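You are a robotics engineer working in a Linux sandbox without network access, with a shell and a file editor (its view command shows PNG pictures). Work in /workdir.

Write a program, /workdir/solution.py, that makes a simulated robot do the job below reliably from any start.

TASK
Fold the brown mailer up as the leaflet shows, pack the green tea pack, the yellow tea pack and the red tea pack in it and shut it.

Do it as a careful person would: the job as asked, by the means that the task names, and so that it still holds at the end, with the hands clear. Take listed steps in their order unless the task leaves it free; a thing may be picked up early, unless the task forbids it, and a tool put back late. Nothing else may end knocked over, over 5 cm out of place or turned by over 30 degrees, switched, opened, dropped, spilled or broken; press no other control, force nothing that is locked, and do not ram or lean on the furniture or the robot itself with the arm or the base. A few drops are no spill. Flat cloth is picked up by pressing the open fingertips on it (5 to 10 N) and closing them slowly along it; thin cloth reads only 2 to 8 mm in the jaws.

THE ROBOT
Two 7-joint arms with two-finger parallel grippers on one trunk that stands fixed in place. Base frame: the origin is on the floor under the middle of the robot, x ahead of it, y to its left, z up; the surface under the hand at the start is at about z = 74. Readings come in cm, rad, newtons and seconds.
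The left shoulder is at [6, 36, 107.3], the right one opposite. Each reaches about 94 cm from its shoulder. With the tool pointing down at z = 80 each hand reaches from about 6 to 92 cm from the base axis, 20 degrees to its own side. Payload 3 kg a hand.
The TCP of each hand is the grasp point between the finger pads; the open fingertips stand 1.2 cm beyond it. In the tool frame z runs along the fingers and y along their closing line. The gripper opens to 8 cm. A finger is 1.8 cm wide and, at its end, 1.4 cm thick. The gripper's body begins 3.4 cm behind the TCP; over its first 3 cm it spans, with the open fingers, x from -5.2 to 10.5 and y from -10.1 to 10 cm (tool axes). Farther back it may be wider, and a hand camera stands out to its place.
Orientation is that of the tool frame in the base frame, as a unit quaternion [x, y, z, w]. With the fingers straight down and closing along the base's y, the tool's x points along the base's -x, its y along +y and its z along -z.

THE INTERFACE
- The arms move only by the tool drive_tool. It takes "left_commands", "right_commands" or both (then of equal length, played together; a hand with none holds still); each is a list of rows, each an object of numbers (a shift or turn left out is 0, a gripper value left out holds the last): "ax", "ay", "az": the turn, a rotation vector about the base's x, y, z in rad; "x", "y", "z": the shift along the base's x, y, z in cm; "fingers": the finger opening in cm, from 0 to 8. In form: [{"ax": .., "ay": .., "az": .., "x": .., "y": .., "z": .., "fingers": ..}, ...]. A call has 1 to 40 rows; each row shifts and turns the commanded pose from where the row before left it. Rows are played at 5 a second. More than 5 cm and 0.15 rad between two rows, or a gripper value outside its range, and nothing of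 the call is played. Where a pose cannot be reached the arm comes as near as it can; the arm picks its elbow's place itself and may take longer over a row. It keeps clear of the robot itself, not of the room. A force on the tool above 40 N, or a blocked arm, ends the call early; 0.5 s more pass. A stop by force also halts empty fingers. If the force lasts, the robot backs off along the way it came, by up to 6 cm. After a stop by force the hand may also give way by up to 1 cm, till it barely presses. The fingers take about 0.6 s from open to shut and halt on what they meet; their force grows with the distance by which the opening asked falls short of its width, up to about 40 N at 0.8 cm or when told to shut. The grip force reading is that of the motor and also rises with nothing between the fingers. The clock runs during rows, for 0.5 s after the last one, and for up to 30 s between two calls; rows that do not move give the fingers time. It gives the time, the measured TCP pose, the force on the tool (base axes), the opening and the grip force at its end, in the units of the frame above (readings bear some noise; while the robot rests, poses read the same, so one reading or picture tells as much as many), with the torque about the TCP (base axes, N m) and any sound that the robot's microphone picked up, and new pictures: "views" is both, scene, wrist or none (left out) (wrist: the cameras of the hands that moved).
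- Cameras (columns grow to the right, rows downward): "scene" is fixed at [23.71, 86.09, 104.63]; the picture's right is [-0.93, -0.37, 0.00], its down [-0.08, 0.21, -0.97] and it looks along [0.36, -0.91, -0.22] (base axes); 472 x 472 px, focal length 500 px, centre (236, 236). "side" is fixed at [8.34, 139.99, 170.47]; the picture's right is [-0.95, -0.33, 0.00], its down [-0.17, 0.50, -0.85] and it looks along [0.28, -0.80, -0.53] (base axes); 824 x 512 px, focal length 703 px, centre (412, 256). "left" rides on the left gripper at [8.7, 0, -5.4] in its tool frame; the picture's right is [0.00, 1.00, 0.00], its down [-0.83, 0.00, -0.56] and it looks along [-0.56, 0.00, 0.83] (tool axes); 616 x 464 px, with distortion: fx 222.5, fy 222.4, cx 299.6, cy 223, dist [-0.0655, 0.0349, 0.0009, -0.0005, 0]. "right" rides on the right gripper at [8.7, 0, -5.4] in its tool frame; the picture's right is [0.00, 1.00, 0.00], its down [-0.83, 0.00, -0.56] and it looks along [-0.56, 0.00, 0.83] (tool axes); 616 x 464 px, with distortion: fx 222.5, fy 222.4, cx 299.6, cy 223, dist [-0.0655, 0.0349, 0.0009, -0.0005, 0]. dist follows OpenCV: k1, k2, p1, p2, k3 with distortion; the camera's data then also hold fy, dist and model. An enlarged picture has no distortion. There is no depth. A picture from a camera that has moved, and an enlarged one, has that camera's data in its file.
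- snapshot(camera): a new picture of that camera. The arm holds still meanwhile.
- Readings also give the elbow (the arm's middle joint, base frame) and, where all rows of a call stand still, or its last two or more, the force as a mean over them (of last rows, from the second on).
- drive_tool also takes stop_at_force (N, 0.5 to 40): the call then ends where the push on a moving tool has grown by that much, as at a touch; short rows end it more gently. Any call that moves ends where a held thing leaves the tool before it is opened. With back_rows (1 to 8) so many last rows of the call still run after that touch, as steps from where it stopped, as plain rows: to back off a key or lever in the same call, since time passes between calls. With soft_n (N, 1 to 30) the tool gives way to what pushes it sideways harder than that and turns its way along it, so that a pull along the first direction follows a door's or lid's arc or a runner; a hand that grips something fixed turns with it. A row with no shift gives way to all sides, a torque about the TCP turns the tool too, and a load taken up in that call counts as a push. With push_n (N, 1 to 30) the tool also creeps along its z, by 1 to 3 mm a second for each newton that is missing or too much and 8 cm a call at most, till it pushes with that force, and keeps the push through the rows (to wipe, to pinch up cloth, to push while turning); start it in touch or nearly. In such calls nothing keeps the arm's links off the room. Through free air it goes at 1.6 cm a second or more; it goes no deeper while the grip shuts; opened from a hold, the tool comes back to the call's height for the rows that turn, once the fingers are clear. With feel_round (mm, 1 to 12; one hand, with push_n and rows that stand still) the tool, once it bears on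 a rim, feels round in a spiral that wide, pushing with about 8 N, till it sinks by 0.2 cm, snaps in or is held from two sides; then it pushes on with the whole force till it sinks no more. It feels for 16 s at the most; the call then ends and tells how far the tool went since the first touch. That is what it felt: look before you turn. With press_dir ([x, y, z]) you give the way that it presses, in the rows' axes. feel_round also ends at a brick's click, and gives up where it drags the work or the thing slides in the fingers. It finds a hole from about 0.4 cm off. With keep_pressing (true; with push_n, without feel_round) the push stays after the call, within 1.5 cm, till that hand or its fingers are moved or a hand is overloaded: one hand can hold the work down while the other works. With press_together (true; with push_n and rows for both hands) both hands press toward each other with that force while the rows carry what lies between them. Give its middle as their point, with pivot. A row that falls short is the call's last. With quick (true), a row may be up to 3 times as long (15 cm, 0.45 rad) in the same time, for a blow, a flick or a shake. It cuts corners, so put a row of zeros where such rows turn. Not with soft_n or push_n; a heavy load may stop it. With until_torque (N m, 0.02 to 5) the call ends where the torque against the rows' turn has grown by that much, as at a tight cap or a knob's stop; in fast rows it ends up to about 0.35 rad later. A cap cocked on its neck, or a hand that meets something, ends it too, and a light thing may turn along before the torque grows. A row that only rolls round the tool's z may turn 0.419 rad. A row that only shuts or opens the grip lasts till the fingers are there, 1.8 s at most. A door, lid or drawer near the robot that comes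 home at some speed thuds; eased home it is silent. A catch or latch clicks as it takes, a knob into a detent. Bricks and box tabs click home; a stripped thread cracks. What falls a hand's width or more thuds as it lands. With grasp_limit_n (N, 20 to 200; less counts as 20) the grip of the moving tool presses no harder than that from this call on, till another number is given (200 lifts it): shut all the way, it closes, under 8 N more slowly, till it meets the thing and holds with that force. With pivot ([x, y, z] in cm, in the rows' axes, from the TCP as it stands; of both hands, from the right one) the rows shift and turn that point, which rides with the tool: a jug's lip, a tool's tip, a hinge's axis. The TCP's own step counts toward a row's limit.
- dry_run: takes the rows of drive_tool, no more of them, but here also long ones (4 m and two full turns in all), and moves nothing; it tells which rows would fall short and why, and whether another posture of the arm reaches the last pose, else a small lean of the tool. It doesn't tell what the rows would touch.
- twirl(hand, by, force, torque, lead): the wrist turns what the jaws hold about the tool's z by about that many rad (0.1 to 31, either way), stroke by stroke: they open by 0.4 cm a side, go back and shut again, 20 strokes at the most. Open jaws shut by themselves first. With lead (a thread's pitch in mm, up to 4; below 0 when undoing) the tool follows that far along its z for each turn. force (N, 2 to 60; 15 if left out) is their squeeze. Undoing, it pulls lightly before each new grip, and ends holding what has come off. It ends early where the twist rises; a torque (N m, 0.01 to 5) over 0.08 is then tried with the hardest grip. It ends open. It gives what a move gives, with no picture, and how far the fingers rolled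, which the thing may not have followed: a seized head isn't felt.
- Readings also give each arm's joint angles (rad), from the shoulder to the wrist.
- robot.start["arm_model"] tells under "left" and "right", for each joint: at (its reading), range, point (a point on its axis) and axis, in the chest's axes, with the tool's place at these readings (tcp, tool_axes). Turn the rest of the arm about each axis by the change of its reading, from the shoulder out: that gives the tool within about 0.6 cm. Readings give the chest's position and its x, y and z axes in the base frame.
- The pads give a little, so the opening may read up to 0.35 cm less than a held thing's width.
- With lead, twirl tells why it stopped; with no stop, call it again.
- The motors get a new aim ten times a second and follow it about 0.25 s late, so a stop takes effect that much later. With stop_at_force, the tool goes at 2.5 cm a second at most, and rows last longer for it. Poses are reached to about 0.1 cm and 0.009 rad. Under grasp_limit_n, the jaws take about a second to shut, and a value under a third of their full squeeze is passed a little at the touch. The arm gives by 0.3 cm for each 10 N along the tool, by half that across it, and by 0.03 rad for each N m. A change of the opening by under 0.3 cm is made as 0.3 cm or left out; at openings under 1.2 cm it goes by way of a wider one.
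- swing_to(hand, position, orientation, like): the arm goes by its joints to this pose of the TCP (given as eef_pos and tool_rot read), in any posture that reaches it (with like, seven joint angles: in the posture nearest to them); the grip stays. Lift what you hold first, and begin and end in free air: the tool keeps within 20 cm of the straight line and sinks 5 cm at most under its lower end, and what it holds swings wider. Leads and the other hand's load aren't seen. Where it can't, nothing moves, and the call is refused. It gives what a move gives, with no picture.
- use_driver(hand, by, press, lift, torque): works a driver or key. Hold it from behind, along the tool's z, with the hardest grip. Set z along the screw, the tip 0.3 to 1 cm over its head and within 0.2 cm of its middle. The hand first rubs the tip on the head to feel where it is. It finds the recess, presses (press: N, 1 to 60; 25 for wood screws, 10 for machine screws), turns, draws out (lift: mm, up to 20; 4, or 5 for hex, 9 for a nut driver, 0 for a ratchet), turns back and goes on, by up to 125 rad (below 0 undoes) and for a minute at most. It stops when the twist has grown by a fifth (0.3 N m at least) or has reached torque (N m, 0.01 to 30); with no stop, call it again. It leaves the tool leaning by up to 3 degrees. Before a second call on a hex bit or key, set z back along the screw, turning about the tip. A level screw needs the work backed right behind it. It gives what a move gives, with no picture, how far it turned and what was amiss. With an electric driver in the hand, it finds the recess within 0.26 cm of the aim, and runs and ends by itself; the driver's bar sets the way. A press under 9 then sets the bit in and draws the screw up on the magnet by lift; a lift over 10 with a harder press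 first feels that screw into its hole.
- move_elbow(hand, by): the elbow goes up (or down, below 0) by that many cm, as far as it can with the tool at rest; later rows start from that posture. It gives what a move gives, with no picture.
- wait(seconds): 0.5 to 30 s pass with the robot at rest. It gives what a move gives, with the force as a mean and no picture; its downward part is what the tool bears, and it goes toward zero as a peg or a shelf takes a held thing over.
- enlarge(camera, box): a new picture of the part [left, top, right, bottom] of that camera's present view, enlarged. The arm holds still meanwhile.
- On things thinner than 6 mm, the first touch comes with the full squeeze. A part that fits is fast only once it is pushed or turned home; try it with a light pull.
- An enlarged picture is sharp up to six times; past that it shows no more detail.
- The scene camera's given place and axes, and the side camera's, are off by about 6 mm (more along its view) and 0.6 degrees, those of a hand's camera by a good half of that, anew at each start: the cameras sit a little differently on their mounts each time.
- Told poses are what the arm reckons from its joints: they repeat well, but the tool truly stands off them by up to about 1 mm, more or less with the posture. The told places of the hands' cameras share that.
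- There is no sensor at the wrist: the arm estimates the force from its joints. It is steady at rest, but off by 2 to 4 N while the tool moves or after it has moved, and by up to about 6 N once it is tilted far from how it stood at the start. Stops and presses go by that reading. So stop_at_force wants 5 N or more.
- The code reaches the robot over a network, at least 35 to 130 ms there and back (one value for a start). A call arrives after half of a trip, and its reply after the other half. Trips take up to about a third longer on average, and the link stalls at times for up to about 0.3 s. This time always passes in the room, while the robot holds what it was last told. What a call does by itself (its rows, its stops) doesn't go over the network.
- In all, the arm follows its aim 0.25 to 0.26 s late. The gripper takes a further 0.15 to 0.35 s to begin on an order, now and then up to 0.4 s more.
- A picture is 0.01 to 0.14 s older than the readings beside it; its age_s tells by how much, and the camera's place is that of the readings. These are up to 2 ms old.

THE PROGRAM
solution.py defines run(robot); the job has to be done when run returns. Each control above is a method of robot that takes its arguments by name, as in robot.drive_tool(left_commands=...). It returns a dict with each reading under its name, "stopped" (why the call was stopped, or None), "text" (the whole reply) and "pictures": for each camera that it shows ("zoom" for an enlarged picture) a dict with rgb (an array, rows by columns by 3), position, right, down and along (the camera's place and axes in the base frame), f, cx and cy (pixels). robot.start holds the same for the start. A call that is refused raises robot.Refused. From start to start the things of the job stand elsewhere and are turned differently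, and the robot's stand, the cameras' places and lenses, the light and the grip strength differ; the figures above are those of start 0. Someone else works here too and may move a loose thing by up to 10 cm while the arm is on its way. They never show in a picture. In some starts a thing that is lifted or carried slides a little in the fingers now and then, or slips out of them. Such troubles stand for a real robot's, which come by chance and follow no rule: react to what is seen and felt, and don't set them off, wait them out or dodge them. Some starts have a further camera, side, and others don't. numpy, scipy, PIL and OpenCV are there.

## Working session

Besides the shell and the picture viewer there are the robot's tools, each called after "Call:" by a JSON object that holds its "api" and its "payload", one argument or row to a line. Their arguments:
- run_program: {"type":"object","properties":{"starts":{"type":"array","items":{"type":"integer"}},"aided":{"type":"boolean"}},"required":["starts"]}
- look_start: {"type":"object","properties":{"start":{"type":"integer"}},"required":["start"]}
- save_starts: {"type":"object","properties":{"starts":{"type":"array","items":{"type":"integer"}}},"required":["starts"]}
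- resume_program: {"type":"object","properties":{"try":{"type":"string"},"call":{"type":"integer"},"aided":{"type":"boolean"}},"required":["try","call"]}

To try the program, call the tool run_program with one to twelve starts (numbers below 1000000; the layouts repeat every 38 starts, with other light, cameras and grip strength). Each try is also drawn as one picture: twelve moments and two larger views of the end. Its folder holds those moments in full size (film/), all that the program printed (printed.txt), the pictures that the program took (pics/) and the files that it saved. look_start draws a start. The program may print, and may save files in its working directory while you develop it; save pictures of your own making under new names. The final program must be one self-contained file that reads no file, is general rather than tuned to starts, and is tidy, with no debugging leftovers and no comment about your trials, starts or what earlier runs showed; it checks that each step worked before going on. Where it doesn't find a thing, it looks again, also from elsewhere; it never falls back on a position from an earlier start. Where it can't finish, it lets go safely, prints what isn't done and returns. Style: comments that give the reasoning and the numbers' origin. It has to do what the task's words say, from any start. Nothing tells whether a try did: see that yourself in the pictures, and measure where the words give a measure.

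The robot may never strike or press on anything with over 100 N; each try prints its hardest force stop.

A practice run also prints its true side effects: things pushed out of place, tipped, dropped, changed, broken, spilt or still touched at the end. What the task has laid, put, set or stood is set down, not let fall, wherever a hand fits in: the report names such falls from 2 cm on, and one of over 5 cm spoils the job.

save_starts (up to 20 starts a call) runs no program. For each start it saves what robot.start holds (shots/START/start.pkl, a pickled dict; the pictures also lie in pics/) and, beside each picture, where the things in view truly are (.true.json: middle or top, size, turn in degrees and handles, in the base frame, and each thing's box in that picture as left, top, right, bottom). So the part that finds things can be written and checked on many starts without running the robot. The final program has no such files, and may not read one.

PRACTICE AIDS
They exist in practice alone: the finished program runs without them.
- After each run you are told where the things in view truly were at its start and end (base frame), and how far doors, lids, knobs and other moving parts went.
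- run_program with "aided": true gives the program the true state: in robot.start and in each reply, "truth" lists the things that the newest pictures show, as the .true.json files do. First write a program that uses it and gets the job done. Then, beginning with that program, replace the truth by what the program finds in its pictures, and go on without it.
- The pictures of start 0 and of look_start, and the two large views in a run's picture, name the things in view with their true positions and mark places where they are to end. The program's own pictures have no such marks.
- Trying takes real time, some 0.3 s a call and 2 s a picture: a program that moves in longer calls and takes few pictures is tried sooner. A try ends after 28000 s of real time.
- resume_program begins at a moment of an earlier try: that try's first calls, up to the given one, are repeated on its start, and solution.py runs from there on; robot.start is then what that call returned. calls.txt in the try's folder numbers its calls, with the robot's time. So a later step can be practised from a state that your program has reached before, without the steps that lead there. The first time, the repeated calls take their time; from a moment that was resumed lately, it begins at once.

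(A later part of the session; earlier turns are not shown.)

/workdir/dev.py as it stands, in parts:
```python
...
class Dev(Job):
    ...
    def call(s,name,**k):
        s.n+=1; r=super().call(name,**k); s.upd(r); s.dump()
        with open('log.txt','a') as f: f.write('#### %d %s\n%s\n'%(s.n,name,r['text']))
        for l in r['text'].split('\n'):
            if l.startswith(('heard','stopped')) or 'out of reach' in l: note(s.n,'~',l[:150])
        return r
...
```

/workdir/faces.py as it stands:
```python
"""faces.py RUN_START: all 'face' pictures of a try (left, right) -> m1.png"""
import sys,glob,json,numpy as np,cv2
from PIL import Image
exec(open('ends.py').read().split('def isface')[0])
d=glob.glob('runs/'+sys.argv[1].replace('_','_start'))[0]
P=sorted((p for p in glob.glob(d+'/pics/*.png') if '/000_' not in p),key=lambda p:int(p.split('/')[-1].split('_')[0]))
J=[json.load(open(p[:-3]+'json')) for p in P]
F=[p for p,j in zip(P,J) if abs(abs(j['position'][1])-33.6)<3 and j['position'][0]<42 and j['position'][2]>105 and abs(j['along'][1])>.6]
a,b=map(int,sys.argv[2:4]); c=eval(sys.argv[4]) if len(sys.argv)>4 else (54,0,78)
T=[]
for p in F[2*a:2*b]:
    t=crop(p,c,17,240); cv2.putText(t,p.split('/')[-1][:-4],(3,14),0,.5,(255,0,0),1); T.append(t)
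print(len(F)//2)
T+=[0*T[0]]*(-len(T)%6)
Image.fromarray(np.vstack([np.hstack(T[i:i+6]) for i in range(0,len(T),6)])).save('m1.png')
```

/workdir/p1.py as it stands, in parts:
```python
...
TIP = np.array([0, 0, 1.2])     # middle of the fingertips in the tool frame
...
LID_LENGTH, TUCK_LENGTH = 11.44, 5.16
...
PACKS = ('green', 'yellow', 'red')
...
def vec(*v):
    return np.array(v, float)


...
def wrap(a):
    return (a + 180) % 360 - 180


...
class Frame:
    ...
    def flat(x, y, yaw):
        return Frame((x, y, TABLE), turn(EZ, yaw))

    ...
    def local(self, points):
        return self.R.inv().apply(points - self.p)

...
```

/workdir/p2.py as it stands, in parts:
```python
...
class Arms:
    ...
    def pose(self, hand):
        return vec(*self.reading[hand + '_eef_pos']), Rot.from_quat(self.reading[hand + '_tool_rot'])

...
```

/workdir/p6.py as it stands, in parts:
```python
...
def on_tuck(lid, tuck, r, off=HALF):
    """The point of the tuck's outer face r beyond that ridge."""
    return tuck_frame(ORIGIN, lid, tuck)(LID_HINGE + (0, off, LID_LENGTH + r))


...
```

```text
truly, parts that move: brown mailer left inner wall turns from 90 (shut) to 0 (open) degrees: 0 at the start, 0 to 103.8 on the way, 90 at the end; brown mailer left wall top turns from 90 (shut) to 0 (open) degrees: 0 at the start, 0 to 90.1 on the way, 89.3 at the end; brown mailer right inner wall turns from 90 (shut) to 0 (open) degrees: 0 at the start, 0 to 106.5 on the way, 91.5 at the end; brown mailer left outer wall turns from 90 (shut) to 0 (open) degrees: -0 at the start, -0 to 90.3 on the way, 89.5 at the end; brown mailer right back ear turns from 90 (shut) to 0 (open) degrees: 0 at the start, 0 to 156.8 on the way, 89.5 at the end; brown mailer right wall top turns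 from 90 (shut) to 0 (open) degrees: 0 at the start, 0 to 89.6 on the way, 87.8 at the end; brown mailer left front ear turns from 90 (shut) to 0 (open) degrees: -0 at the start, -0 to 157.6 on the way, 89.5 at the end; brown mailer left back ear turns from 90 (shut) to 0 (open) degrees: 0 at the start, 0 to 159.3 on the way, 89.5 at the end
The mailer is folded, packed and shut.

start 1035: the program ran to its end; ended at 1067 s after 537 calls; force stops 0; side effects: none; picture: runs/135_start1035/film.png
truly, at the start (base frame, cm): brown mailer middle [64.7, 7.1, 74.1], turned 121.0 degrees; green tea pack middle [68.8, 31.9, 75.5], turned 54.0 degrees; brown mailer inside top [64.4, 6.9, 74.3], turned 121.0 degrees; yellow tea pack middle [52.2, -28.6, 75.5], turned 71.0 degrees; red tea pack middle [69.4, -22.2, 75.5], turned -167.0 degrees; brown mailer right inner wall middle [54.8, 23.5, 74.1], turned to 0.0 degrees (shut 90.0, open 0.0); brown mailer right wall top middle [56.5, 20.8, 74.1], turned to 0.0 degrees (shut 90.0, open 0.0); brown mailer right front ear middle [65.9, 21.9, 74.1], turned to -0.0 degrees (shut 90.0, open 0.0); brown mailer left lid wing middle [55.2, -11.2, 74.1], turned to 0.0 degrees (shut 90.0, open 0.0); brown mailer right outer wall middle [58.1, 18.0, 74.1], turned to -0.0 degrees (shut 90.0, open 0.0); brown mailer tuck flap middle [42.7, -6.2, 74.1], turned to -0.0 degrees (shut 90.0, open 0.0); brown mailer left back ear middle [63.5, -7.8, 74.1], turned to 0.0 degrees (shut 90.0, open 0.0); brown mailer lid middle [49.8, -1.9, 74.1], turned to -0.0 degrees (shut 90.0, open 0.0); brown mailer right back ear middle [51.0, 13.0, 74.1], turned to 0.0 degrees (shut 90.0, open 0.0); brown mailer front wall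 middle [72.2, 11.6, 74.1], turned to 0.0 degrees (shut 90.0, open 0.0); brown mailer back wall middle [57.1, 2.5, 74.1], turned to -0.0 degrees (shut 90.0, open 0.0)
truly, at the end (base frame, cm): brown mailer middle [54.1, -1.1, 74.1], turned -105.0 degrees; green tea pack middle [55.5, 4.6, 75.8], turned 75.0 degrees; brown mailer inside top [54.4, -1.2, 74.3], turned -105.0 degrees; yellow tea pack middle [55.0, 0.5, 75.8], turned 75.0 degrees; red tea pack middle [53.3, -5.3, 75.8], turned 75.0 degrees; brown mailer right wall top middle [51.6, -10.3, 80.0], turned to 88.4 degrees (shut 90.0, open 0.0); brown mailer left wall top middle [56.5, 8.1, 80.0], turned to 87.7 degrees (shut 90.0, open 0.0); brown mailer right outer wall middle [51.5, -10.6, 77.1], turned to 89.5 degrees (shut 90.0, open 0.0); brown mailer right lid wing middle [51.8, -9.3, 77.8], turned to 94.5 degrees (shut 90.0, open 0.0); brown mailer right back ear middle [54.7, -11.1, 76.9], turned to 89.5 degrees (shut 90.0, open 0.0); brown mailer right inner wall middle [51.7, -9.9, 77.1], turned to 90.9 degrees (shut 90.0, open 0.0); brown mailer right front ear middle [48.4, -9.4, 77.0], turned to 89.5 degrees (shut 90.0, open 0.0); brown mailer left front ear middle [53.3, 8.9, 77.0], turned to 89.5 degrees (shut 90.0, open 0.0); brown mailer left outer wall middle [56.6, 8.4, 77.1], turned to 89.5 degrees (shut 90.0, open 0.0); brown mailer left lid wing middle [56.2, 7.2, 77.8], turned to 92.4 degrees (shut 90.0, open 0.0); brown mailer left inner wall middle [56.4, 7.7, 77.1], turned to 91.6 degrees (shut 90.0, open 0.0)
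truly, parts that move: brown mailer right inner wall turns from 90 (shut) to 0 (open) degrees: 0 at the start, 0 to 111.5 on the way, 90.9 at the end; brown mailer right wall top turns from 90 (shut) to 0 (open) degrees: 0 at the start, 0 to 90 on the way, 88.4 at the end; brown mailer right front ear turns from 90 (shut) to 0 (open) degrees: -0 at the start, -0 to 155.1 on the way, 89.5 at the end; brown mailer left lid wing turns from 90 (shut) to 0 (open) degrees: 0 at the start, 0 to 157.8 on the way, 92.4 at the end; brown mailer right outer wall turns from 90 (shut) to 0 (open) degrees: -0 at the start, -0 to 90.1 on the way, 89.5 at the end; brown mailer tuck flap turns from 90 (shut) to 0 (open) degrees: -0 at the start, -0 to 113.4 on the way, 90.4 at the end; brown mailer left back ear turns from 90 (shut) to 0 (open) degrees: 0 at the start, 0 to 158.1 on the way, 89.5 at the end; brown mailer lid turns from 90 (shut) to 0 (open) degrees: -0 at the start, -2 to 89.2 on the way, 89.2 at the end
Trying again, as something in the mailer is in the way of the red pack.
Trying again, as the mailer is not where it was.
Trying again, as the mailer is not where it was.
Trying again, as the mailer is not where it was.
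The mailer is folded, packed and shut.
```

```bash
cd /workdir && mkdir -p old/c16 && cp p?.py old/c16/ && cp solution.py old/c16/solution_135.py; python faces.py 135_1035 0 9; awk '{printf "%s %s %s;", $1,$2,substr($4,1,2)}' runs/135_start1035/calls.txt | tr ';' '\n' | sed -n '330,445p' | awk '{printf "%s:%s%s ",$1,$3,($3=="sn"?"":sprintf("%.0f",$2-t)); t=$2}'
```

```text
14
330:sn 331:dr2 332:dr3 333:dr6 334:dr2 335:dr2 336:dr2 337:sn 338:sn 339:dr4 340:dr1 341:sn 342:dr1 343:dr3 344:dr2 345:sn 346:dr1 347:dr4 348:sn 349:dr3 350:dr2 351:dr1 352:dr7 353:dr1 354:dr3 355:dr2 356:dr1 357:dr2 358:dr2 359:dr2 360:dr3 361:sw1 362:dr3 363:sn 364:sn 365:dr3 366:dr2 367:dr3 368:sn 369:dr2 370:dr3 371:dr5 372:dr2 373:dr2 374:dr2 375:sn 376:sn 377:dr4 378:dr1 379:sn 380:dr2 381:dr3 382:dr2 383:sn 384:dr2 385:dr4 386:sn 387:dr3 388:dr2 389:dr3 390:dr2 391:dr1 392:dr2 393:dr2 394:dr2 395:sw2 396:dr3 397:sn 398:sn 399:dr3 400:dr4 401:sn 402:sn 403:dr3 404:dr4 405:dr3 406:sn 407:dr1 408:sn 409:dr1 410:dr2 411:dr1 412:dr6 413:dr2 414:dr4 415:dr2 416:dr2 417:wa5 418:dr2 419:dr2 420:dr2 421:dr6 422:dr2 423:dr1 424:dr2 425:dr3 426:dr3 427:sn 428:sn 429:dr3 430:dr3 431:dr3 432:sn 433:dr2 434:dr2 435:dr3 436:sn 437:sn 438:dr3 439:dr3 440:dr3 441:sn 442:dr2 443:dr2 444:dr3 445:sn 
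```

View /workdir/m1.png

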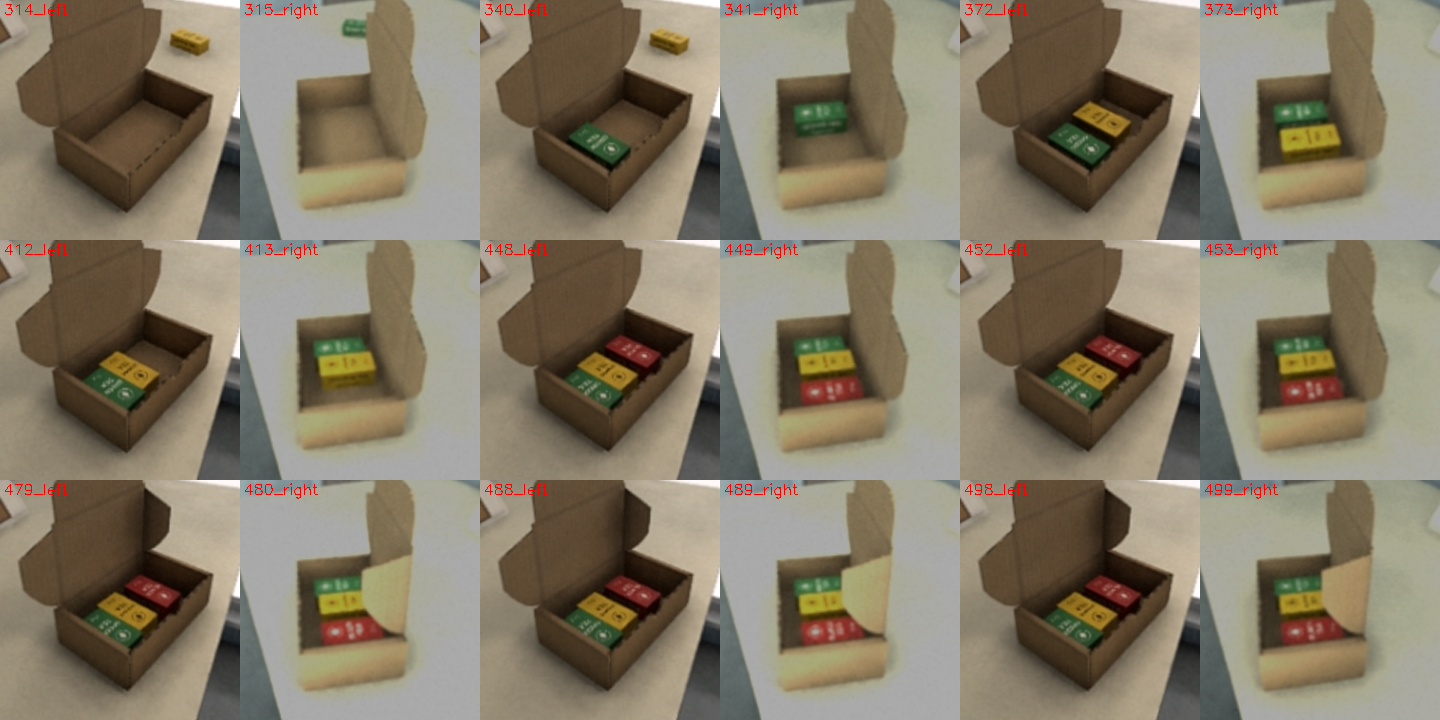

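```bash
cd /workdir && ./mk dev
```

```text
(no output)
```

Call:
{"api": "run_program", "payload": {
  "starts": [1035,1029],
  "aided": true
}}

```text
start 1035: the program ran to its end; ended at 1212 s after 602 calls; force stops 0; side effects: none; picture: runs/136_start1035/film.png
truly, at the start (base frame, cm): brown mailer middle [64.7, 7.1, 74.1], turned 121.0 degrees; green tea pack middle [68.8, 31.9, 75.5], turned 54.0 degrees; brown mailer inside top [64.4, 6.9, 74.3], turned 121.0 degrees; yellow tea pack middle [52.2, -28.6, 75.5], turned 71.0 degrees; red tea pack middle [69.4, -22.2, 75.5], turned -167.0 degrees; brown mailer right inner wall middle [54.8, 23.5, 74.1], turned to 0.0 degrees (shut 90.0, open 0.0); brown mailer right wall top middle [56.5, 20.8, 74.1], turned to 0.0 degrees (shut 90.0, open 0.0); brown mailer right front ear middle [65.9, 21.9, 74.1], turned to -0.0 degrees (shut 90.0, open 0.0); brown mailer left lid wing middle [55.2, -11.2, 74.1], turned to 0.0 degrees (shut 90.0, open 0.0); brown mailer right outer wall middle [58.1, 18.0, 74.1], turned to -0.0 degrees (shut 90.0, open 0.0); brown mailer tuck flap middle [42.7, -6.2, 74.1], turned to -0.0 degrees (shut 90.0, open 0.0); brown mailer left back ear middle [63.5, -7.8, 74.1], turned to 0.0 degrees (shut 90.0, open 0.0); brown mailer lid middle [49.8, -1.9, 74.1], turned to -0.0 degrees (shut 90.0, open 0.0); brown mailer right back ear middle [51.0, 13.0, 74.1], turned to 0.0 degrees (shut 90.0, open 0.0); brown mailer front wall middle [72.2, 11.6, 74.1], turned to 0.0 degrees (shut 90.0, open 0.0); brown mailer back wall middle [57.1, 2.5, 74.1], turned to -0.0 degrees (shut 90.0, open 0.0)
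truly, at the end (base frame, cm): brown mailer middle [57.4, -2.4, 74.1], turned -104.0 degrees; green tea pack middle [58.8, 4.1, 75.8], turned 76.0 degrees; brown mailer inside top [57.8, -2.5, 74.3], turned -104.0 degrees; yellow tea pack middle [58.3, -0.5, 75.8], turned 76.0 degrees; red tea pack middle [56.5, -7.0, 75.8], turned 76.0 degrees; brown mailer right lid wing middle [55.1, -10.7, 81.6], turned to 93.2 degrees (shut 90.0, open 0.0); brown mailer right wall top middle [55.1, -11.6, 80.0], turned to 89.6 degrees (shut 90.0, open 0.0); brown mailer right outer wall middle [55.0, -12.0, 77.1], turned to 89.5 degrees (shut 90.0, open 0.0); brown mailer right inner wall middle [55.2, -11.3, 77.1], turned to 89.7 degrees (shut 90.0, open 0.0); brown mailer right front ear middle [52.0, -10.8, 76.9], turned to 89.5 degrees (shut 90.0, open 0.0); brown mailer right back ear middle [58.2, -12.4, 76.9], turned to 89.5 degrees (shut 90.0, open 0.0); brown mailer tuck flap middle [51.6, -1.0, 85.7], turned to 55.9 degrees (shut 90.0, open 0.0); brown mailer left lid wing middle [59.3, 6.1, 81.6], turned to 88.8 degrees (shut 90.0, open 0.0); brown mailer left wall top middle [59.7, 6.8, 80.0], turned to 88.7 degrees (shut 90.0, open 0.0); brown mailer lid middle [58.5, -2.7, 83.3], turned to 53.4 degrees (shut 90.0, open 0.0); brown mailer left front ear middle [56.6, 7.6, 76.9], turned to 89.5 degrees (shut 90.0, open 0.0)
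truly, parts that move: brown mailer right inner wall turns from 90 (shut) to 0 (open) degrees: 0 at the start, 0 to 111.2 on the way, 89.7 at the end; brown mailer right wall top turns from 90 (shut) to 0 (open) degrees: 0 at the start, 0 to 91.4 on the way, 89.6 at the end; brown mailer right front ear turns from 90 (shut) to 0 (open) degrees: -0 at the start, -0 to 154.6 on the way, 89.5 at the end; brown mailer left lid wing turns from 90 (shut) to 0 (open) degrees: 0 at the start, 0 to 156.6 on the way, 88.8 at the end; brown mailer right outer wall turns from 90 (shut) to 0 (open) degrees: -0 at the start, -0 to 90 on the way, 89.5 at the end; brown mailer tuck flap turns from 90 (shut) to 0 (open) degrees: -0 at the start, -0.4 to 116.3 on the way, 55.9 at the end; brown mailer left back ear turns from 90 (shut) to 0 (open) degrees: 0 at the start, 0 to 156.9 on the way, 89.5 at the end; brown mailer lid turns from 90 (shut) to 0 (open) degrees: -0 at the start, -1.9 to 86 on the way, 53.4 at the end
Trying again, as the pack has slipped out of the fingers.
Trying again, as the lid does not go shut.
Trying again, as the lid does not go shut.
Trying again, as the lid does not go shut.
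Trying again, as the lid does not go shut.
Trying again, as the lid does not go shut.
Trying again, as the lid does not go shut.
STOP 602 shutting the lid the lid does not go shut

start 1029: the program ran to its end; ended at 924 s after 472 calls; force stops 0; side effects: none; picture: runs/136_start1029/film.png
truly, at the start (base frame, cm): brown mailer middle [47.5, 0.8, 74.1], turned -92.0 degrees; green tea pack middle [53.7, 28.7, 75.5], turned -91.0 degrees; brown mailer inside top [47.9, 0.8, 74.3], turned -92.0 degrees; yellow tea pack middle [42.1, -27.5, 75.5], turned 102.0 degrees; red tea pack middle [55.7, -27.3, 75.5], turned -172.0 degrees; brown mailer left lid wing middle [65.5, 11.0, 74.1], turned to 0.0 degrees (shut 90.0, open 0.0); brown mailer left back ear middle [56.6, 12.6, 74.1], turned to 0.0 degrees (shut 90.0, open 0.0); leaflet middle [87.5, 6.8, 87.3], turned -92.0 degrees; brown mailer right inner wall middle [46.7, -18.3, 74.1], turned to 0.0 degrees (shut 90.0, open 0.0); brown mailer lid middle [64.9, 0.1, 74.1], turned to -0.0 degrees (shut 90.0, open 0.0); brown mailer right wall top middle [46.9, -15.2, 74.1], turned to 0.0 degrees (shut 90.0, open 0.0); brown mailer tuck flap middle [73.2, -0.2, 74.1], turned to -0.0 degrees (shut 90.0, open 0.0); brown mailer right back ear middle [55.7, -11.6, 74.1], turned to 0.0 degrees (shut 90.0, open 0.0); brown mailer back wall middle [56.3, 0.5, 74.1], turned to -0.0 degrees (shut 90.0, open 0.0); brown mailer right outer wall middle [47.0, -11.9, 74.1], turned to -0.0 degrees (shut 90.0, open 0.0); brown mailer left wall top middle [48.1, 16.8, 74.1], turned to 0.0 degrees (shut 90.0, open 0.0)
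truly, at the end (base frame, cm): brown mailer middle [50.5, -1.2, 74.1], turned -105.0 degrees; green tea pack middle [51.8, 4.6, 75.8], turned -106.0 degrees; brown mailer inside top [50.9, -1.3, 74.3], turned -105.0 degrees; yellow tea pack middle [50.9, 0.5, 75.8], turned 74.0 degrees; red tea pack middle [49.1, -5.3, 75.8], turned 74.0 degrees; brown mailer right wall top middle [48.0, -10.4, 80.0], turned to 89.5 degrees (shut 90.0, open 0.0); brown mailer left wall top middle [53.0, 7.9, 80.0], turned to 88.8 degrees (shut 90.0, open 0.0); brown mailer right back ear middle [51.1, -11.3, 76.9], turned to 89.5 degrees (shut 90.0, open 0.0); brown mailer right outer wall middle [47.9, -10.7, 77.1], turned to 89.5 degrees (shut 90.0, open 0.0); brown mailer right lid wing middle [48.2, -9.5, 77.7], turned to 94.2 degrees (shut 90.0, open 0.0); brown mailer right inner wall middle [48.1, -10.1, 77.1], turned to 89.8 degrees (shut 90.0, open 0.0); brown mailer right front ear middle [44.8, -9.5, 77.0], turned to 89.5 degrees (shut 90.0, open 0.0); brown mailer left front ear middle [49.8, 8.8, 77.0], turned to 89.5 degrees (shut 90.0, open 0.0); brown mailer left outer wall middle [53.1, 8.3, 77.1], turned to 89.5 degrees (shut 90.0, open 0.0); brown mailer left lid wing middle [52.7, 7.0, 77.7], turned to 94.6 degrees (shut 90.0, open 0.0); brown mailer left inner wall middle [52.9, 7.6, 77.1], turned to 90.5 degrees (shut 90.0, open 0.0)
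truly, parts that move: brown mailer left lid wing turns from 90 (shut) to 0 (open) degrees: 0 at the start, 0 to 161.3 on the way, 94.6 at the end; brown mailer left back ear turns from 90 (shut) to 0 (open) degrees: 0 at the start, 0 to 158.1 on the way, 89.5 at the end; brown mailer right inner wall turns from 90 (shut) to 0 (open) degrees: 0 at the start, 0 to 111.3 on the way, 89.8 at the end; brown mailer lid turns from 90 (shut) to 0 (open) degrees: -0 at the start, -2 to 90.3 on the way, 90.3 at the end; brown mailer right wall top turns from 90 (shut) to 0 (open) degrees: 0 at the start, 0 to 91 on the way, 89.5 at the end; brown mailer tuck flap turns from 90 (shut) to 0 (open) degrees: -0 at the start, -0.2 to 113.3 on the way, 89.3 at the end; brown mailer right back ear turns from 90 (shut) to 0 (open) degrees: 0 at the start, 0 to 157 on the way, 89.5 at the end; brown mailer back wall turns from 90 (shut) to 0 (open) degrees: -0 at the start, -0 to 91.3 on the way, 91.2 at the end
done 472
```

```bash
cd /workdir && python nv.py 136
```

```text
## 136_start1029 (30,77,-60,64) 14:asg iou 0.41 0.51 0.65 0.82 0.65 0.51 0.38 31:asy iou 0.43 0.53 0.66 0.82 0.66 0.52 0.40 48:asr iou 0.39 0.51 0.65 0.80 0.66 0.52 0.43 66:ear 91:slide 108:ear 133:ear 158:walls 191:roll1 (wall,1)90 206:lock1 cc 217 top90 bw88 217:ch 227:ear4 237:roll- (wall,1)90 252:lock- cc 262 top89 bw87 272:ing iou 0.42 0.52 0.66 0.83 0.65 0.51 0.39 297 gap [-1.9 9.] green [-4.04 0.06 1.8] 0 301:iny iou 0.42 0.52 0.65 0.81 0.68 0.53 0.41 327 gap [4.3 9.] green [-4.06 0.03 1.8] 0 yellow [1.88 0.3 1.8] 0 335:inr iou 0.40 0.52 0.66 0.83 0.66 0.52 0.42 365:wing1 RLW=94 391:wing- c.84 LLW=95 417:t1 437:t2 453:shut lid90 lid90
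## 136_start1035 (40,90,-78,59) 16:asg iou 0.43 0.52 0.65 0.80 0.64 0.50 0.39 34:asy iou 0.44 0.54 0.67 0.80 0.65 0.51 0.40 51:asr iou 0.40 0.51 0.64 0.80 0.66 0.54 0.44 69:ear c.82 95:slide 112:ear q0.77 q0.77 137:ear c.82 c.81 q0.77 q0.77 162:walls c.72 195:roll1 (wall,1)90 210:lock1 cc 221 top90 bw88 221:ch 231:ear4 241:roll- (wall,1)90 256:lock- cc 266 top89 bw88 276:ing iou 0.43 0.52 0.66 0.82 0.66 0.51 0.39 302 gap [-2. 9.] green [-4.07 -0.01 1.8] 1 306:iny iou 0.44 0.53 0.66 0.80 0.65 0.52 0.40 332 gap [4.2 9.] green [-4.07 -0.07 1.8] 1 yellow [1.76 0.55 1.8] -0 340:inr iou 0.41 0.53 0.67 0.79 0.64 0.52 0.42 !348 (right): the held thing left the tool 349:LET_GO 361 gap [1.1 9.] green [-5.3 -0.07 1.8] -0 yellow [-1.35 0.67 1.8] -0 369:inr iou 0.40 0.52 0.66 0.81 0.65 0.52 0.43 396:wing1 RLW=94 422:wing- c.77 448:t1 468:t2 lid3 484:shut lid42 q0.74 L=38 TF=68 503:shut lid51 q0.75 L=53 522:shut lid54 q0.76 541:shut c.80 lid51 560:shut c.80 lid54 578:LET_GO lid54 582:LET_GO lid57 586:LET_GO lid54 590:LET_GO lid57 594:LET_GO lid54 598:LET_GO lid57 602:LET_GO
```

```bash
cd /workdir && python nv.py 136_1035 340 -a | cut -c1-150 | grep -v "^$" | sed 's/the force on the tool changed by as much.*/felt/; s/ tea pack//' | head -64; cat loc.py
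```

```text
## 136_start1035
340 pack red [73.3 -27.65] q0.93 3.0 off [0.28 -0.11] -0
340 >> put_in red 4.25
343 pack red [73.11 -27.85] q1.00 3.0 off [-0.06 0.27] 0
347 iou 0.41 0.53 0.67 0.79 0.64 0.52 0.42
348 moved red [72.9,-27.6,75.5] [72.4,-29.8,75.5] -168.0 0
348 ~ stopped in row 4 (right hand): the held thing left the tool; the commanded pose is now the measured one
349 >> let_go
358 locate q0.84 [51.41 -0.44] -104.8 off [-0.08 -0.24] -0.2 lid=0 LFE=90 LOW=90 LWT=89 RBE=90 RFE=90 RIW=89 ROW=90 RWT=90
361 gap [1.1 9.] green [-5.3 -0.07 1.8] -0 yellow [-1.35 0.67 1.8] -0
369 pack red [72.64 -29.88] q0.96 3.0 off [-0.22 0.12] -0
369 >> put_in red 4.25
372 pack red [72.44 -30.11] q1.00 3.0 off [0.03 0.31] -0
376 iou 0.40 0.52 0.66 0.81 0.65 0.52 0.43
377 moved red [72.4,-29.8,75.5] [72.1,-30.8,80.0] -168.0 0
378 moved red [72.1,-30.8,80.0] [47.2,-27.3,80.0] 75.0 0
379 confirm 1.00
380 moved red [47.2,-27.3,80.0] [50.7,-4.6,83.3] 75.0 0
381 moved red [50.7,-4.6,83.3] [50.6,-4.6,77.3] 75.0 0
382 moved red [50.6,-4.6,77.3] [50.7,-4.6,75.8] 75.0 0
382 ~ stopped in row 12 (right hand): felt
392 locate q0.83 [51.35 -0.63] -104.7 off [-0.09 -0.18] -0.3 lid=0 LFE=90 LOW=90 LWT=89 RBE=90 RFE=90 RIW=89 ROW=90 RWT=90
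392 == stage 3 (40,90,-78,59)
396 locate q0.84 [51.35 -0.62] -104.8 off [-0.07 -0.17] -0.2 lid=0 LFE=90 LOW=90 LWT=89 RBE=90 RFE=90 RIW=89 ROW=90 RWT=90
396 >> fold_wing 1
399 confirm 1.00
401 confirm 1.00
422 locate q0.86 [51.41 -0.58] -104.9 off [-0.03 -0.22] -0.1 lid=1 LFE=90 LOW=90 LWT=89 RBE=90 RFE=90 RIW=89 RLW=94 ROW=90 RWT=90
422 measure ('wing',1) 100
422 measure tuck 3
422 >> fold_wing -1
425 confirm 0.77
427 confirm 0.85
445 drift l [0.08 0.21 0.04]
448 locate q0.89 [51.72 -0.69] -105.2 off [-0.15 -0.17] 0.2 lid=1 LFE=90 LLW=92 LWT=89 RBE=90 RFE=90 RIW=89 RLW=94 ROW=90 RWT=90
448 measure ('wing',1) 100
448 measure ('wing',-1) 92
448 measure tuck 3
448 >> start_tuck
451 confirm 0.91
453 confirm 0.90
456 moved brown mailer [51.6,-0.5,74.1] [53.9,-1.1,74.2] -106.0 0
456 moved green [53.3,5.1,75.8] [55.5,4.5,75.8] 75.0 0
456 moved yellow [52.8,1.0,75.8] [55.1,0.4,75.8] 74.0 0
456 moved red [51.0,-4.7,75.8] [53.2,-5.2,75.8] 74.0 0
465 drift l [0.14 0.17 0.06]
468 locate q0.82 [54.02 -1.27] -106.0 off [-0.14 -0.16] 1.0 lid=2 LFE=90 LLW=92 LWT=89 RBE=90 RFE=90 RIW=89 RLW=94 ROW=90 RWT=90 TF=17
468 measure ('wing',1) 96
468 measure ('wing',-1) 92
468 measure tuck 24
468 >> crease_tuck
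471 confirm 0.98
473 confirm 0.98
481 drift l [0.03 0.21 0.06]
484 measure lid 3
484 locate q0.89 [54.17 -1.27] -105.9 off [-0.11 -0.21] 0.9 lid=2 LFE=90 LLW=92 LWT=89 RBE=90 RFE=90 RIW=89 RLW=93 ROW=90 RWT=90 TF=56
484 measure ('wing',1) 100
484 measure ('wing',-1) 96
484 measure tuck 54
484 >> shut_lid
487 confirm 0.98
489 confirm 0.98
503 measure lid 42
503 locate q0.74 [53.37 -1.27] -104.6 off [-0.18 -0.02] -0.4 lid=39 LFE=90 LLW=92 LWT=89 L=38 RBE=90 RFE=90 RIW=90 RLW=93 ROW=90 RWT=90 TF=68
"""loc.py RUN_START A B: hand poses and forces in the box frame (last state)"""
import sys,re,glob,numpy as np
from scipy.spatial.transform import Rotation as Rot
run='runs/'+sys.argv[1].replace('_','_start'); a,b=int(sys.argv[2]),int(sys.argv[3])
S=[l for l in open(run+'/states.txt') if int(l.split()[0])<=max(a,int(open(run+'/states.txt').readline().split()[0]))]; x,y,yaw=eval(S[-1].split(' ',1)[1])[1]; R=Rot.from_euler('z',-yaw,degrees=True)
for blk in open(run+'/log.txt').read().split('#### ')[1:]:
    n=int(blk.split()[0])
    if a<=n<=b and 'eef_pos' in blk:
        g=lambda k:np.array(eval(re.search(r'^'+k+r': (.*)$',blk,re.M)[1])); o=[]
        for h in('left','right'):
            T=Rot.from_quat(g(h+'_tool_rot')); o.append('%s tip %5.2f %5.2f %5.2f F %3.0f %3.0f %3.0f o%.2f'%(h[0].upper(),*R.apply(g(h+'_eef_pos')+T.apply([0,0,1.2])-[x,y,74]),*R.apply(g(h+'_wrist_force')),g(h+'_opening')))
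        print(n,*o,*[l[:40] for l in blk.split('\n') if l.startswith(('heard','stopped')) or 'out of reach' in l])
```

```bash
cd /workdir && python loc.py 136_1035 486 498 | cut -d' ' -f1,12- | sed 's/^\([0-9]*\) .*R tip/\1 R/'; echo; python loc.py 136_1029 455 467 | sed 's/^\([0-9]*\) .*R tip/\1 R/'; grep -n "def shut_lid" -A0 p6.py; ls runs/136_start1035/film
```

```text
486 R  0.02  6.70 23.25 F   1  -2   1 o6.51
488 R  0.03  6.70 20.12 F  -1  -3   2 o6.51
490 R  0.03  5.42 18.15 F  -1  -0   0 o6.51
491 R -0.01  0.69 11.72 F  -0  -1   3 o6.48
492 R  0.01 -2.02  7.54 F   0  -2   7 o6.51
493 R  0.05 -2.45  7.42 F   2   2   9 o8.01
494 R -0.05 -2.51  7.64 F   9  -2  34 o8.01
495 R -0.07 -2.51  7.64 F   8  -2  33 o8.01
496 R  0.06 -3.02 12.76 F  -1  -2   1 o8.01
497 R 18.03  0.71 24.18 F  -1  -2   1 o8.01
498 R 30.27  2.98 31.89 F   1   1   1 o8.01

455 R  0.03  6.66 23.27 F   2   1   1 o6.48
457 R  0.07  6.67 20.08 F   2   1   0 o6.48
459 R  0.01  5.38 18.11 F   1   1   0 o6.48
460 R -0.00  0.60 11.78 F   1  -2   4 o6.50
461 R -0.08 -1.99  7.52 F  -2  -2   6 o6.53
462 R  0.00 -2.63  7.24 F  -2   1   6 o7.99
463 R -0.03 -3.01  6.03 F   0  -0   6 o7.99
464 R -0.03 -3.01  6.03 F   0  -0   5 o7.99
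465 R  0.04 -3.02 12.81 F  -1  -0   1 o7.99
466 R 17.35  2.33 24.21 F  -1  -2   1 o7.99
467 R 29.15  5.70 31.88 F   1   0  -1 o7.99
279:def shut_lid(job):
00_0s.png
01_47s.png
02_84s.png
03_137s.png
04_203s.png
05_291s.png
06_403s.png
07_561s.png
08_733s.png
09_911s.png
10_1073s.png
11_1212s.png
```

```bash
cd /workdir && cat > e_lid.py <<'E'
def state(job,tag):
    for c in ('right','left'): job.call('snapshot',camera=c)
    T=job.T; m=T['brown mailer']; M=Frame.flat(*m['centre'][:2],m['yaw']); g=lambda k:T.get('brown mailer '+k,{}).get('now',np.nan)
    L,K=g('lid'),g('tuck flap'); p,R=job.pose('right')
    print(tag,'lid %.1f tuck %.1f w %.0f/%.0f bw %.1f fw %.1f'%(L,K,g('left lid wing'),g('right lid wing'),g('back wall'),g('front wall')),'end',on_tuck(L,K,TUCK_LENGTH)[1:],'box',job.F.local(vec(*m['centre'])),'%.0f'%wrap(m['yaw']-job.F.yaw),job.F.local(p+R.apply(TIP))[1:],job.F.R.inv().apply(job.reading['right_wrist_force']).round())
def packs(job):
    T=job.T; m=T['brown mailer']; M=Frame.flat(*m['centre'][:2],m['yaw']); print(*[M.local(vec(*T[c+' tea pack']['centre']))[:2] for c in PACKS])
shut0=shut_lid
def shut_lid(job):
    go0=job.go; packs(job); k=[0]
    def go(ways,**kw):
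        w=ways['right']; k[0]+=1
        if isinstance(w,list) and len(w)>8 and 'swing' not in kw:
            for part in np.array_split(np.arange(len(w)),4 if k[0]>4 else 1): go0({'right':[w[i] for i in part]},**kw); state(job,'%d.%d'%(k[0],part[-1]))
        else: go0(ways,**kw); state(job,k[0])
    job.go=go
    try: shut0(job)
    finally: job.go=go0
    packs(job); raise SystemExit
run0=run
def run(robot):
    try: run0(robot)
    except SystemExit: pass
E
./mk res 136_start1035 479 e_lid.py; awk '$1>=478 && $1<=485' runs/136_start1035/calls.txt | tr '\n' ';'
```

```text
478 937.4 s drive_tool;479 939.2 s drive_tool;480 942.5 s drive_tool;481 946.1 s drive_tool;482 946.1 s snapshot;483 946.2 s snapshot;484 949.6 s drive_tool;485 952.3 s drive_tool;
```

Call:
{"api": "resume_program", "payload": {
  "try": "136_start1035",
  "call": 479,
  "aided": true
}}

```text
start 1035: the program crashed; ended at 978 s after 42 calls; force stops 0; side effects: parcel lid is still touched; parcel flap is still touched; picture: runs/137_start1035/film.png
truly, at the start (base frame, cm): brown mailer middle [64.7, 7.1, 74.1], turned 121.0 degrees; green tea pack middle [68.8, 31.9, 75.5], turned 54.0 degrees; brown mailer inside top [64.4, 6.9, 74.3], turned 121.0 degrees; yellow tea pack middle [52.2, -28.6, 75.5], turned 71.0 degrees; red tea pack middle [69.4, -22.2, 75.5], turned -167.0 degrees; brown mailer right inner wall middle [54.8, 23.5, 74.1], turned to 0.0 degrees (shut 90.0, open 0.0); brown mailer right wall top middle [56.5, 20.8, 74.1], turned to 0.0 degrees (shut 90.0, open 0.0); brown mailer right front ear middle [65.9, 21.9, 74.1], turned to -0.0 degrees (shut 90.0, open 0.0); brown mailer left lid wing middle [55.2, -11.2, 74.1], turned to 0.0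 degrees (shut 90.0, open 0.0); brown mailer right outer wall middle [58.1, 18.0, 74.1], turned to -0.0 degrees (shut 90.0, open 0.0); brown mailer tuck flap middle [42.7, -6.2, 74.1], turned to -0.0 degrees (shut 90.0, open 0.0); brown mailer left back ear middle [63.5, -7.8, 74.1], turned to 0.0 degrees (shut 90.0, open 0.0); brown mailer lid middle [49.8, -1.9, 74.1], turned to -0.0 degrees (shut 90.0, open 0.0); brown mailer right back ear middle [51.0, 13.0, 74.1], turned to 0.0 degrees (shut 90.0, open 0.0); brown mailer front wall middle [72.2, 11.6, 74.1], turned to 0.0 degrees (shut 90.0, open 0.0); brown mailer back wall middle [57.1, 2.5, 74.1], turned to -0.0 degrees (shut 90.0, open 0.0)
truly, at the end (base frame, cm): brown mailer middle [53.5, -0.9, 74.1], turned -105.0 degrees; green tea pack middle [55.1, 4.7, 75.8], turned 75.0 degrees; brown mailer inside top [53.9, -1.0, 74.3], turned -105.0 degrees; yellow tea pack middle [54.7, 0.6, 75.8], turned 74.0 degrees; red tea pack middle [52.8, -5.1, 75.8], turned 74.0 degrees; brown mailer lid middle [54.2, -1.1, 82.7], turned to 60.6 degrees (shut 90.0, open 0.0); brown mailer tuck flap middle [49.4, 0.2, 82.8], turned to 119.4 degrees (shut 90.0, open 0.0); brown mailer front wall middle [47.8, 0.6, 77.0], turned to 90.1 degrees (shut 90.0, open 0.0); brown mailer right lid wing middle [50.8, -9.1, 80.8], turned to 93.4 degrees (shut 90.0, open 0.0); brown mailer left lid wing middle [55.4, 7.5, 80.8], turned to 91.7 degrees (shut 90.0, open 0.0); brown mailer back wall middle [59.1, -2.5, 77.1], turned to 91.3 degrees (shut 90.0, open 0.0); brown mailer right wall top middle [50.9, -10.1, 80.0], turned to 89.9 degrees (shut 90.0, open 0.0); brown mailer left wall top middle [56.0, 8.2, 80.0], turned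 to 88.8 degrees (shut 90.0, open 0.0); brown mailer right inner wall middle [51.0, -9.7, 77.1], turned to 89.4 degrees (shut 90.0, open 0.0); brown mailer left inner wall middle [55.9, 7.9, 77.1], turned to 90.5 degrees (shut 90.0, open 0.0); brown mailer right front ear middle [47.8, -9.2, 76.9], turned to 89.5 degrees (shut 90.0, open 0.0)
truly, parts that move: brown mailer right inner wall turns from 90 (shut) to 0 (open) degrees: 0 at the start, 0 to 111.2 on the way, 89.4 at the end; brown mailer right wall top turns from 90 (shut) to 0 (open) degrees: 0 at the start, 0 to 91.4 on the way, 89.9 at the end; brown mailer right front ear turns from 90 (shut) to 0 (open) degrees: -0 at the start, -0 to 154.6 on the way, 89.5 at the end; brown mailer left lid wing turns from 90 (shut) to 0 (open) degrees: 0 at the start, 0 to 156.6 on the way, 91.7 at the end; brown mailer right outer wall turns from 90 (shut) to 0 (open) degrees: -0 at the start, -0 to 90 on the way, 89.5 at the end; brown mailer tuck flap turns from 90 (shut) to 0 (open) degrees: -0 at the start, -0.4 to 119.9 on the way, 119.4 at the end; brown mailer left back ear turns from 90 (shut) to 0 (open) degrees: 0 at the start, 0 to 156.9 on the way, 89.5 at the end; brown mailer lid turns from 90 (shut) to 0 (open) degrees: -0 at the start, -1.9 to 60.6 on the way, 60.6 at the end
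 w 92/93 bw 91.3 fw 90.1 end [-2.06 14.93] box [-0.1  -0.21  0.1 ] 1 [ 1.7  14.01] [ 1. -3.  5.]
5.19 lid 19.2 tuck 118.9 w 92/93 bw 91.3 fw 90.1 end [-1.41 13.  ] box [-0.16 -0.75  0.1 ] 1 [ 0.68 11.76] [-0. -1.  5.]
6.5 lid 28.4 tuck 118.1 w 92/93 bw 91.3 fw 90.1 end [-2.5  11.78] box [-0.16 -0.75  0.1 ] 1 [-0.3  10.98] [ 2. -3.  8.]
6.11 lid 38.4 tuck 118.7 w 92/93 bw 91.3 fw 90.1 end [-3.34 10.21] box [-0.16 -0.75  0.1 ] 1 [-1.02  9.92] [ 0. -0.  8.]
6.17 lid 50.4 tuck 119.9 w 92/93 bw 91.3 fw 90.1 end [-3.92  8.17] box [-0.16 -0.75  0.1 ] 1 [-1.56  8.66] [-1. -1.  7.]
Traceback (most recent call last):
  File "solution.py", line 1608, in run
    try: run0(robot)
         ~~~~^^^^^^^
  File "solution.py", line 1579, in run
    try: persist(job,step)
         ~~~~~~~^^^^^^^^^^
  File "solution.py", line 1470, in persist
    if not step(job):
           ~~~~^^^^^
  File "solution.py", line 1427, in close_next
    shut_lid(job)
    ~~~~~~~~^^^^^
  File "solution.py", line 1603, in shut_lid
    try: shut0(job)
         ~~~~~^^^^^
  File "solution.py", line 1567, in g
    note(job.n,'>>',f.__name__,*a); r=f(job,*a,**k)
                                      ~^^^^^^^^^^^^
  File "solution.py", line 1385, in shut_lid
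    job.go({'right': [jaws(on_lid(a, rear), astride(a, front)[1], gap / 2)
    ~~~~~~^^^^^^^^^^^^^^^^^^^^^^^^^^^^^^^^^^^^^^^^^^^^^^^^^^^^^^^^^^^^^^^^
  File "solution.py", line 1600, in go
    for part in np.array_split(np.arange(len(w)),4 if k[0]>4 else 1): go0({'right':[w[i] for i in part]},**kw); state(job,'%d.%d'%(k[0],part[-1]))
                                                                      ~~~^^^^^^^^^^^^^^^^^^^^^^^^^^^^^^^^^^^^^
  File "solution.py", line 286, in go
    return self.go({h: w[nearest(w, self.aim[h][0]):] for h, w in ways.items()},
           ~~~~~~~^^^^^^^^^^^^^^^^^^^^^^^^^^^^^^^^^^^^^^^^^^^^^^^^^^^^^^^^^^^^^^
TypeError: shut_lid.<locals>.go() takes 1 positional argument but 5 were given
```

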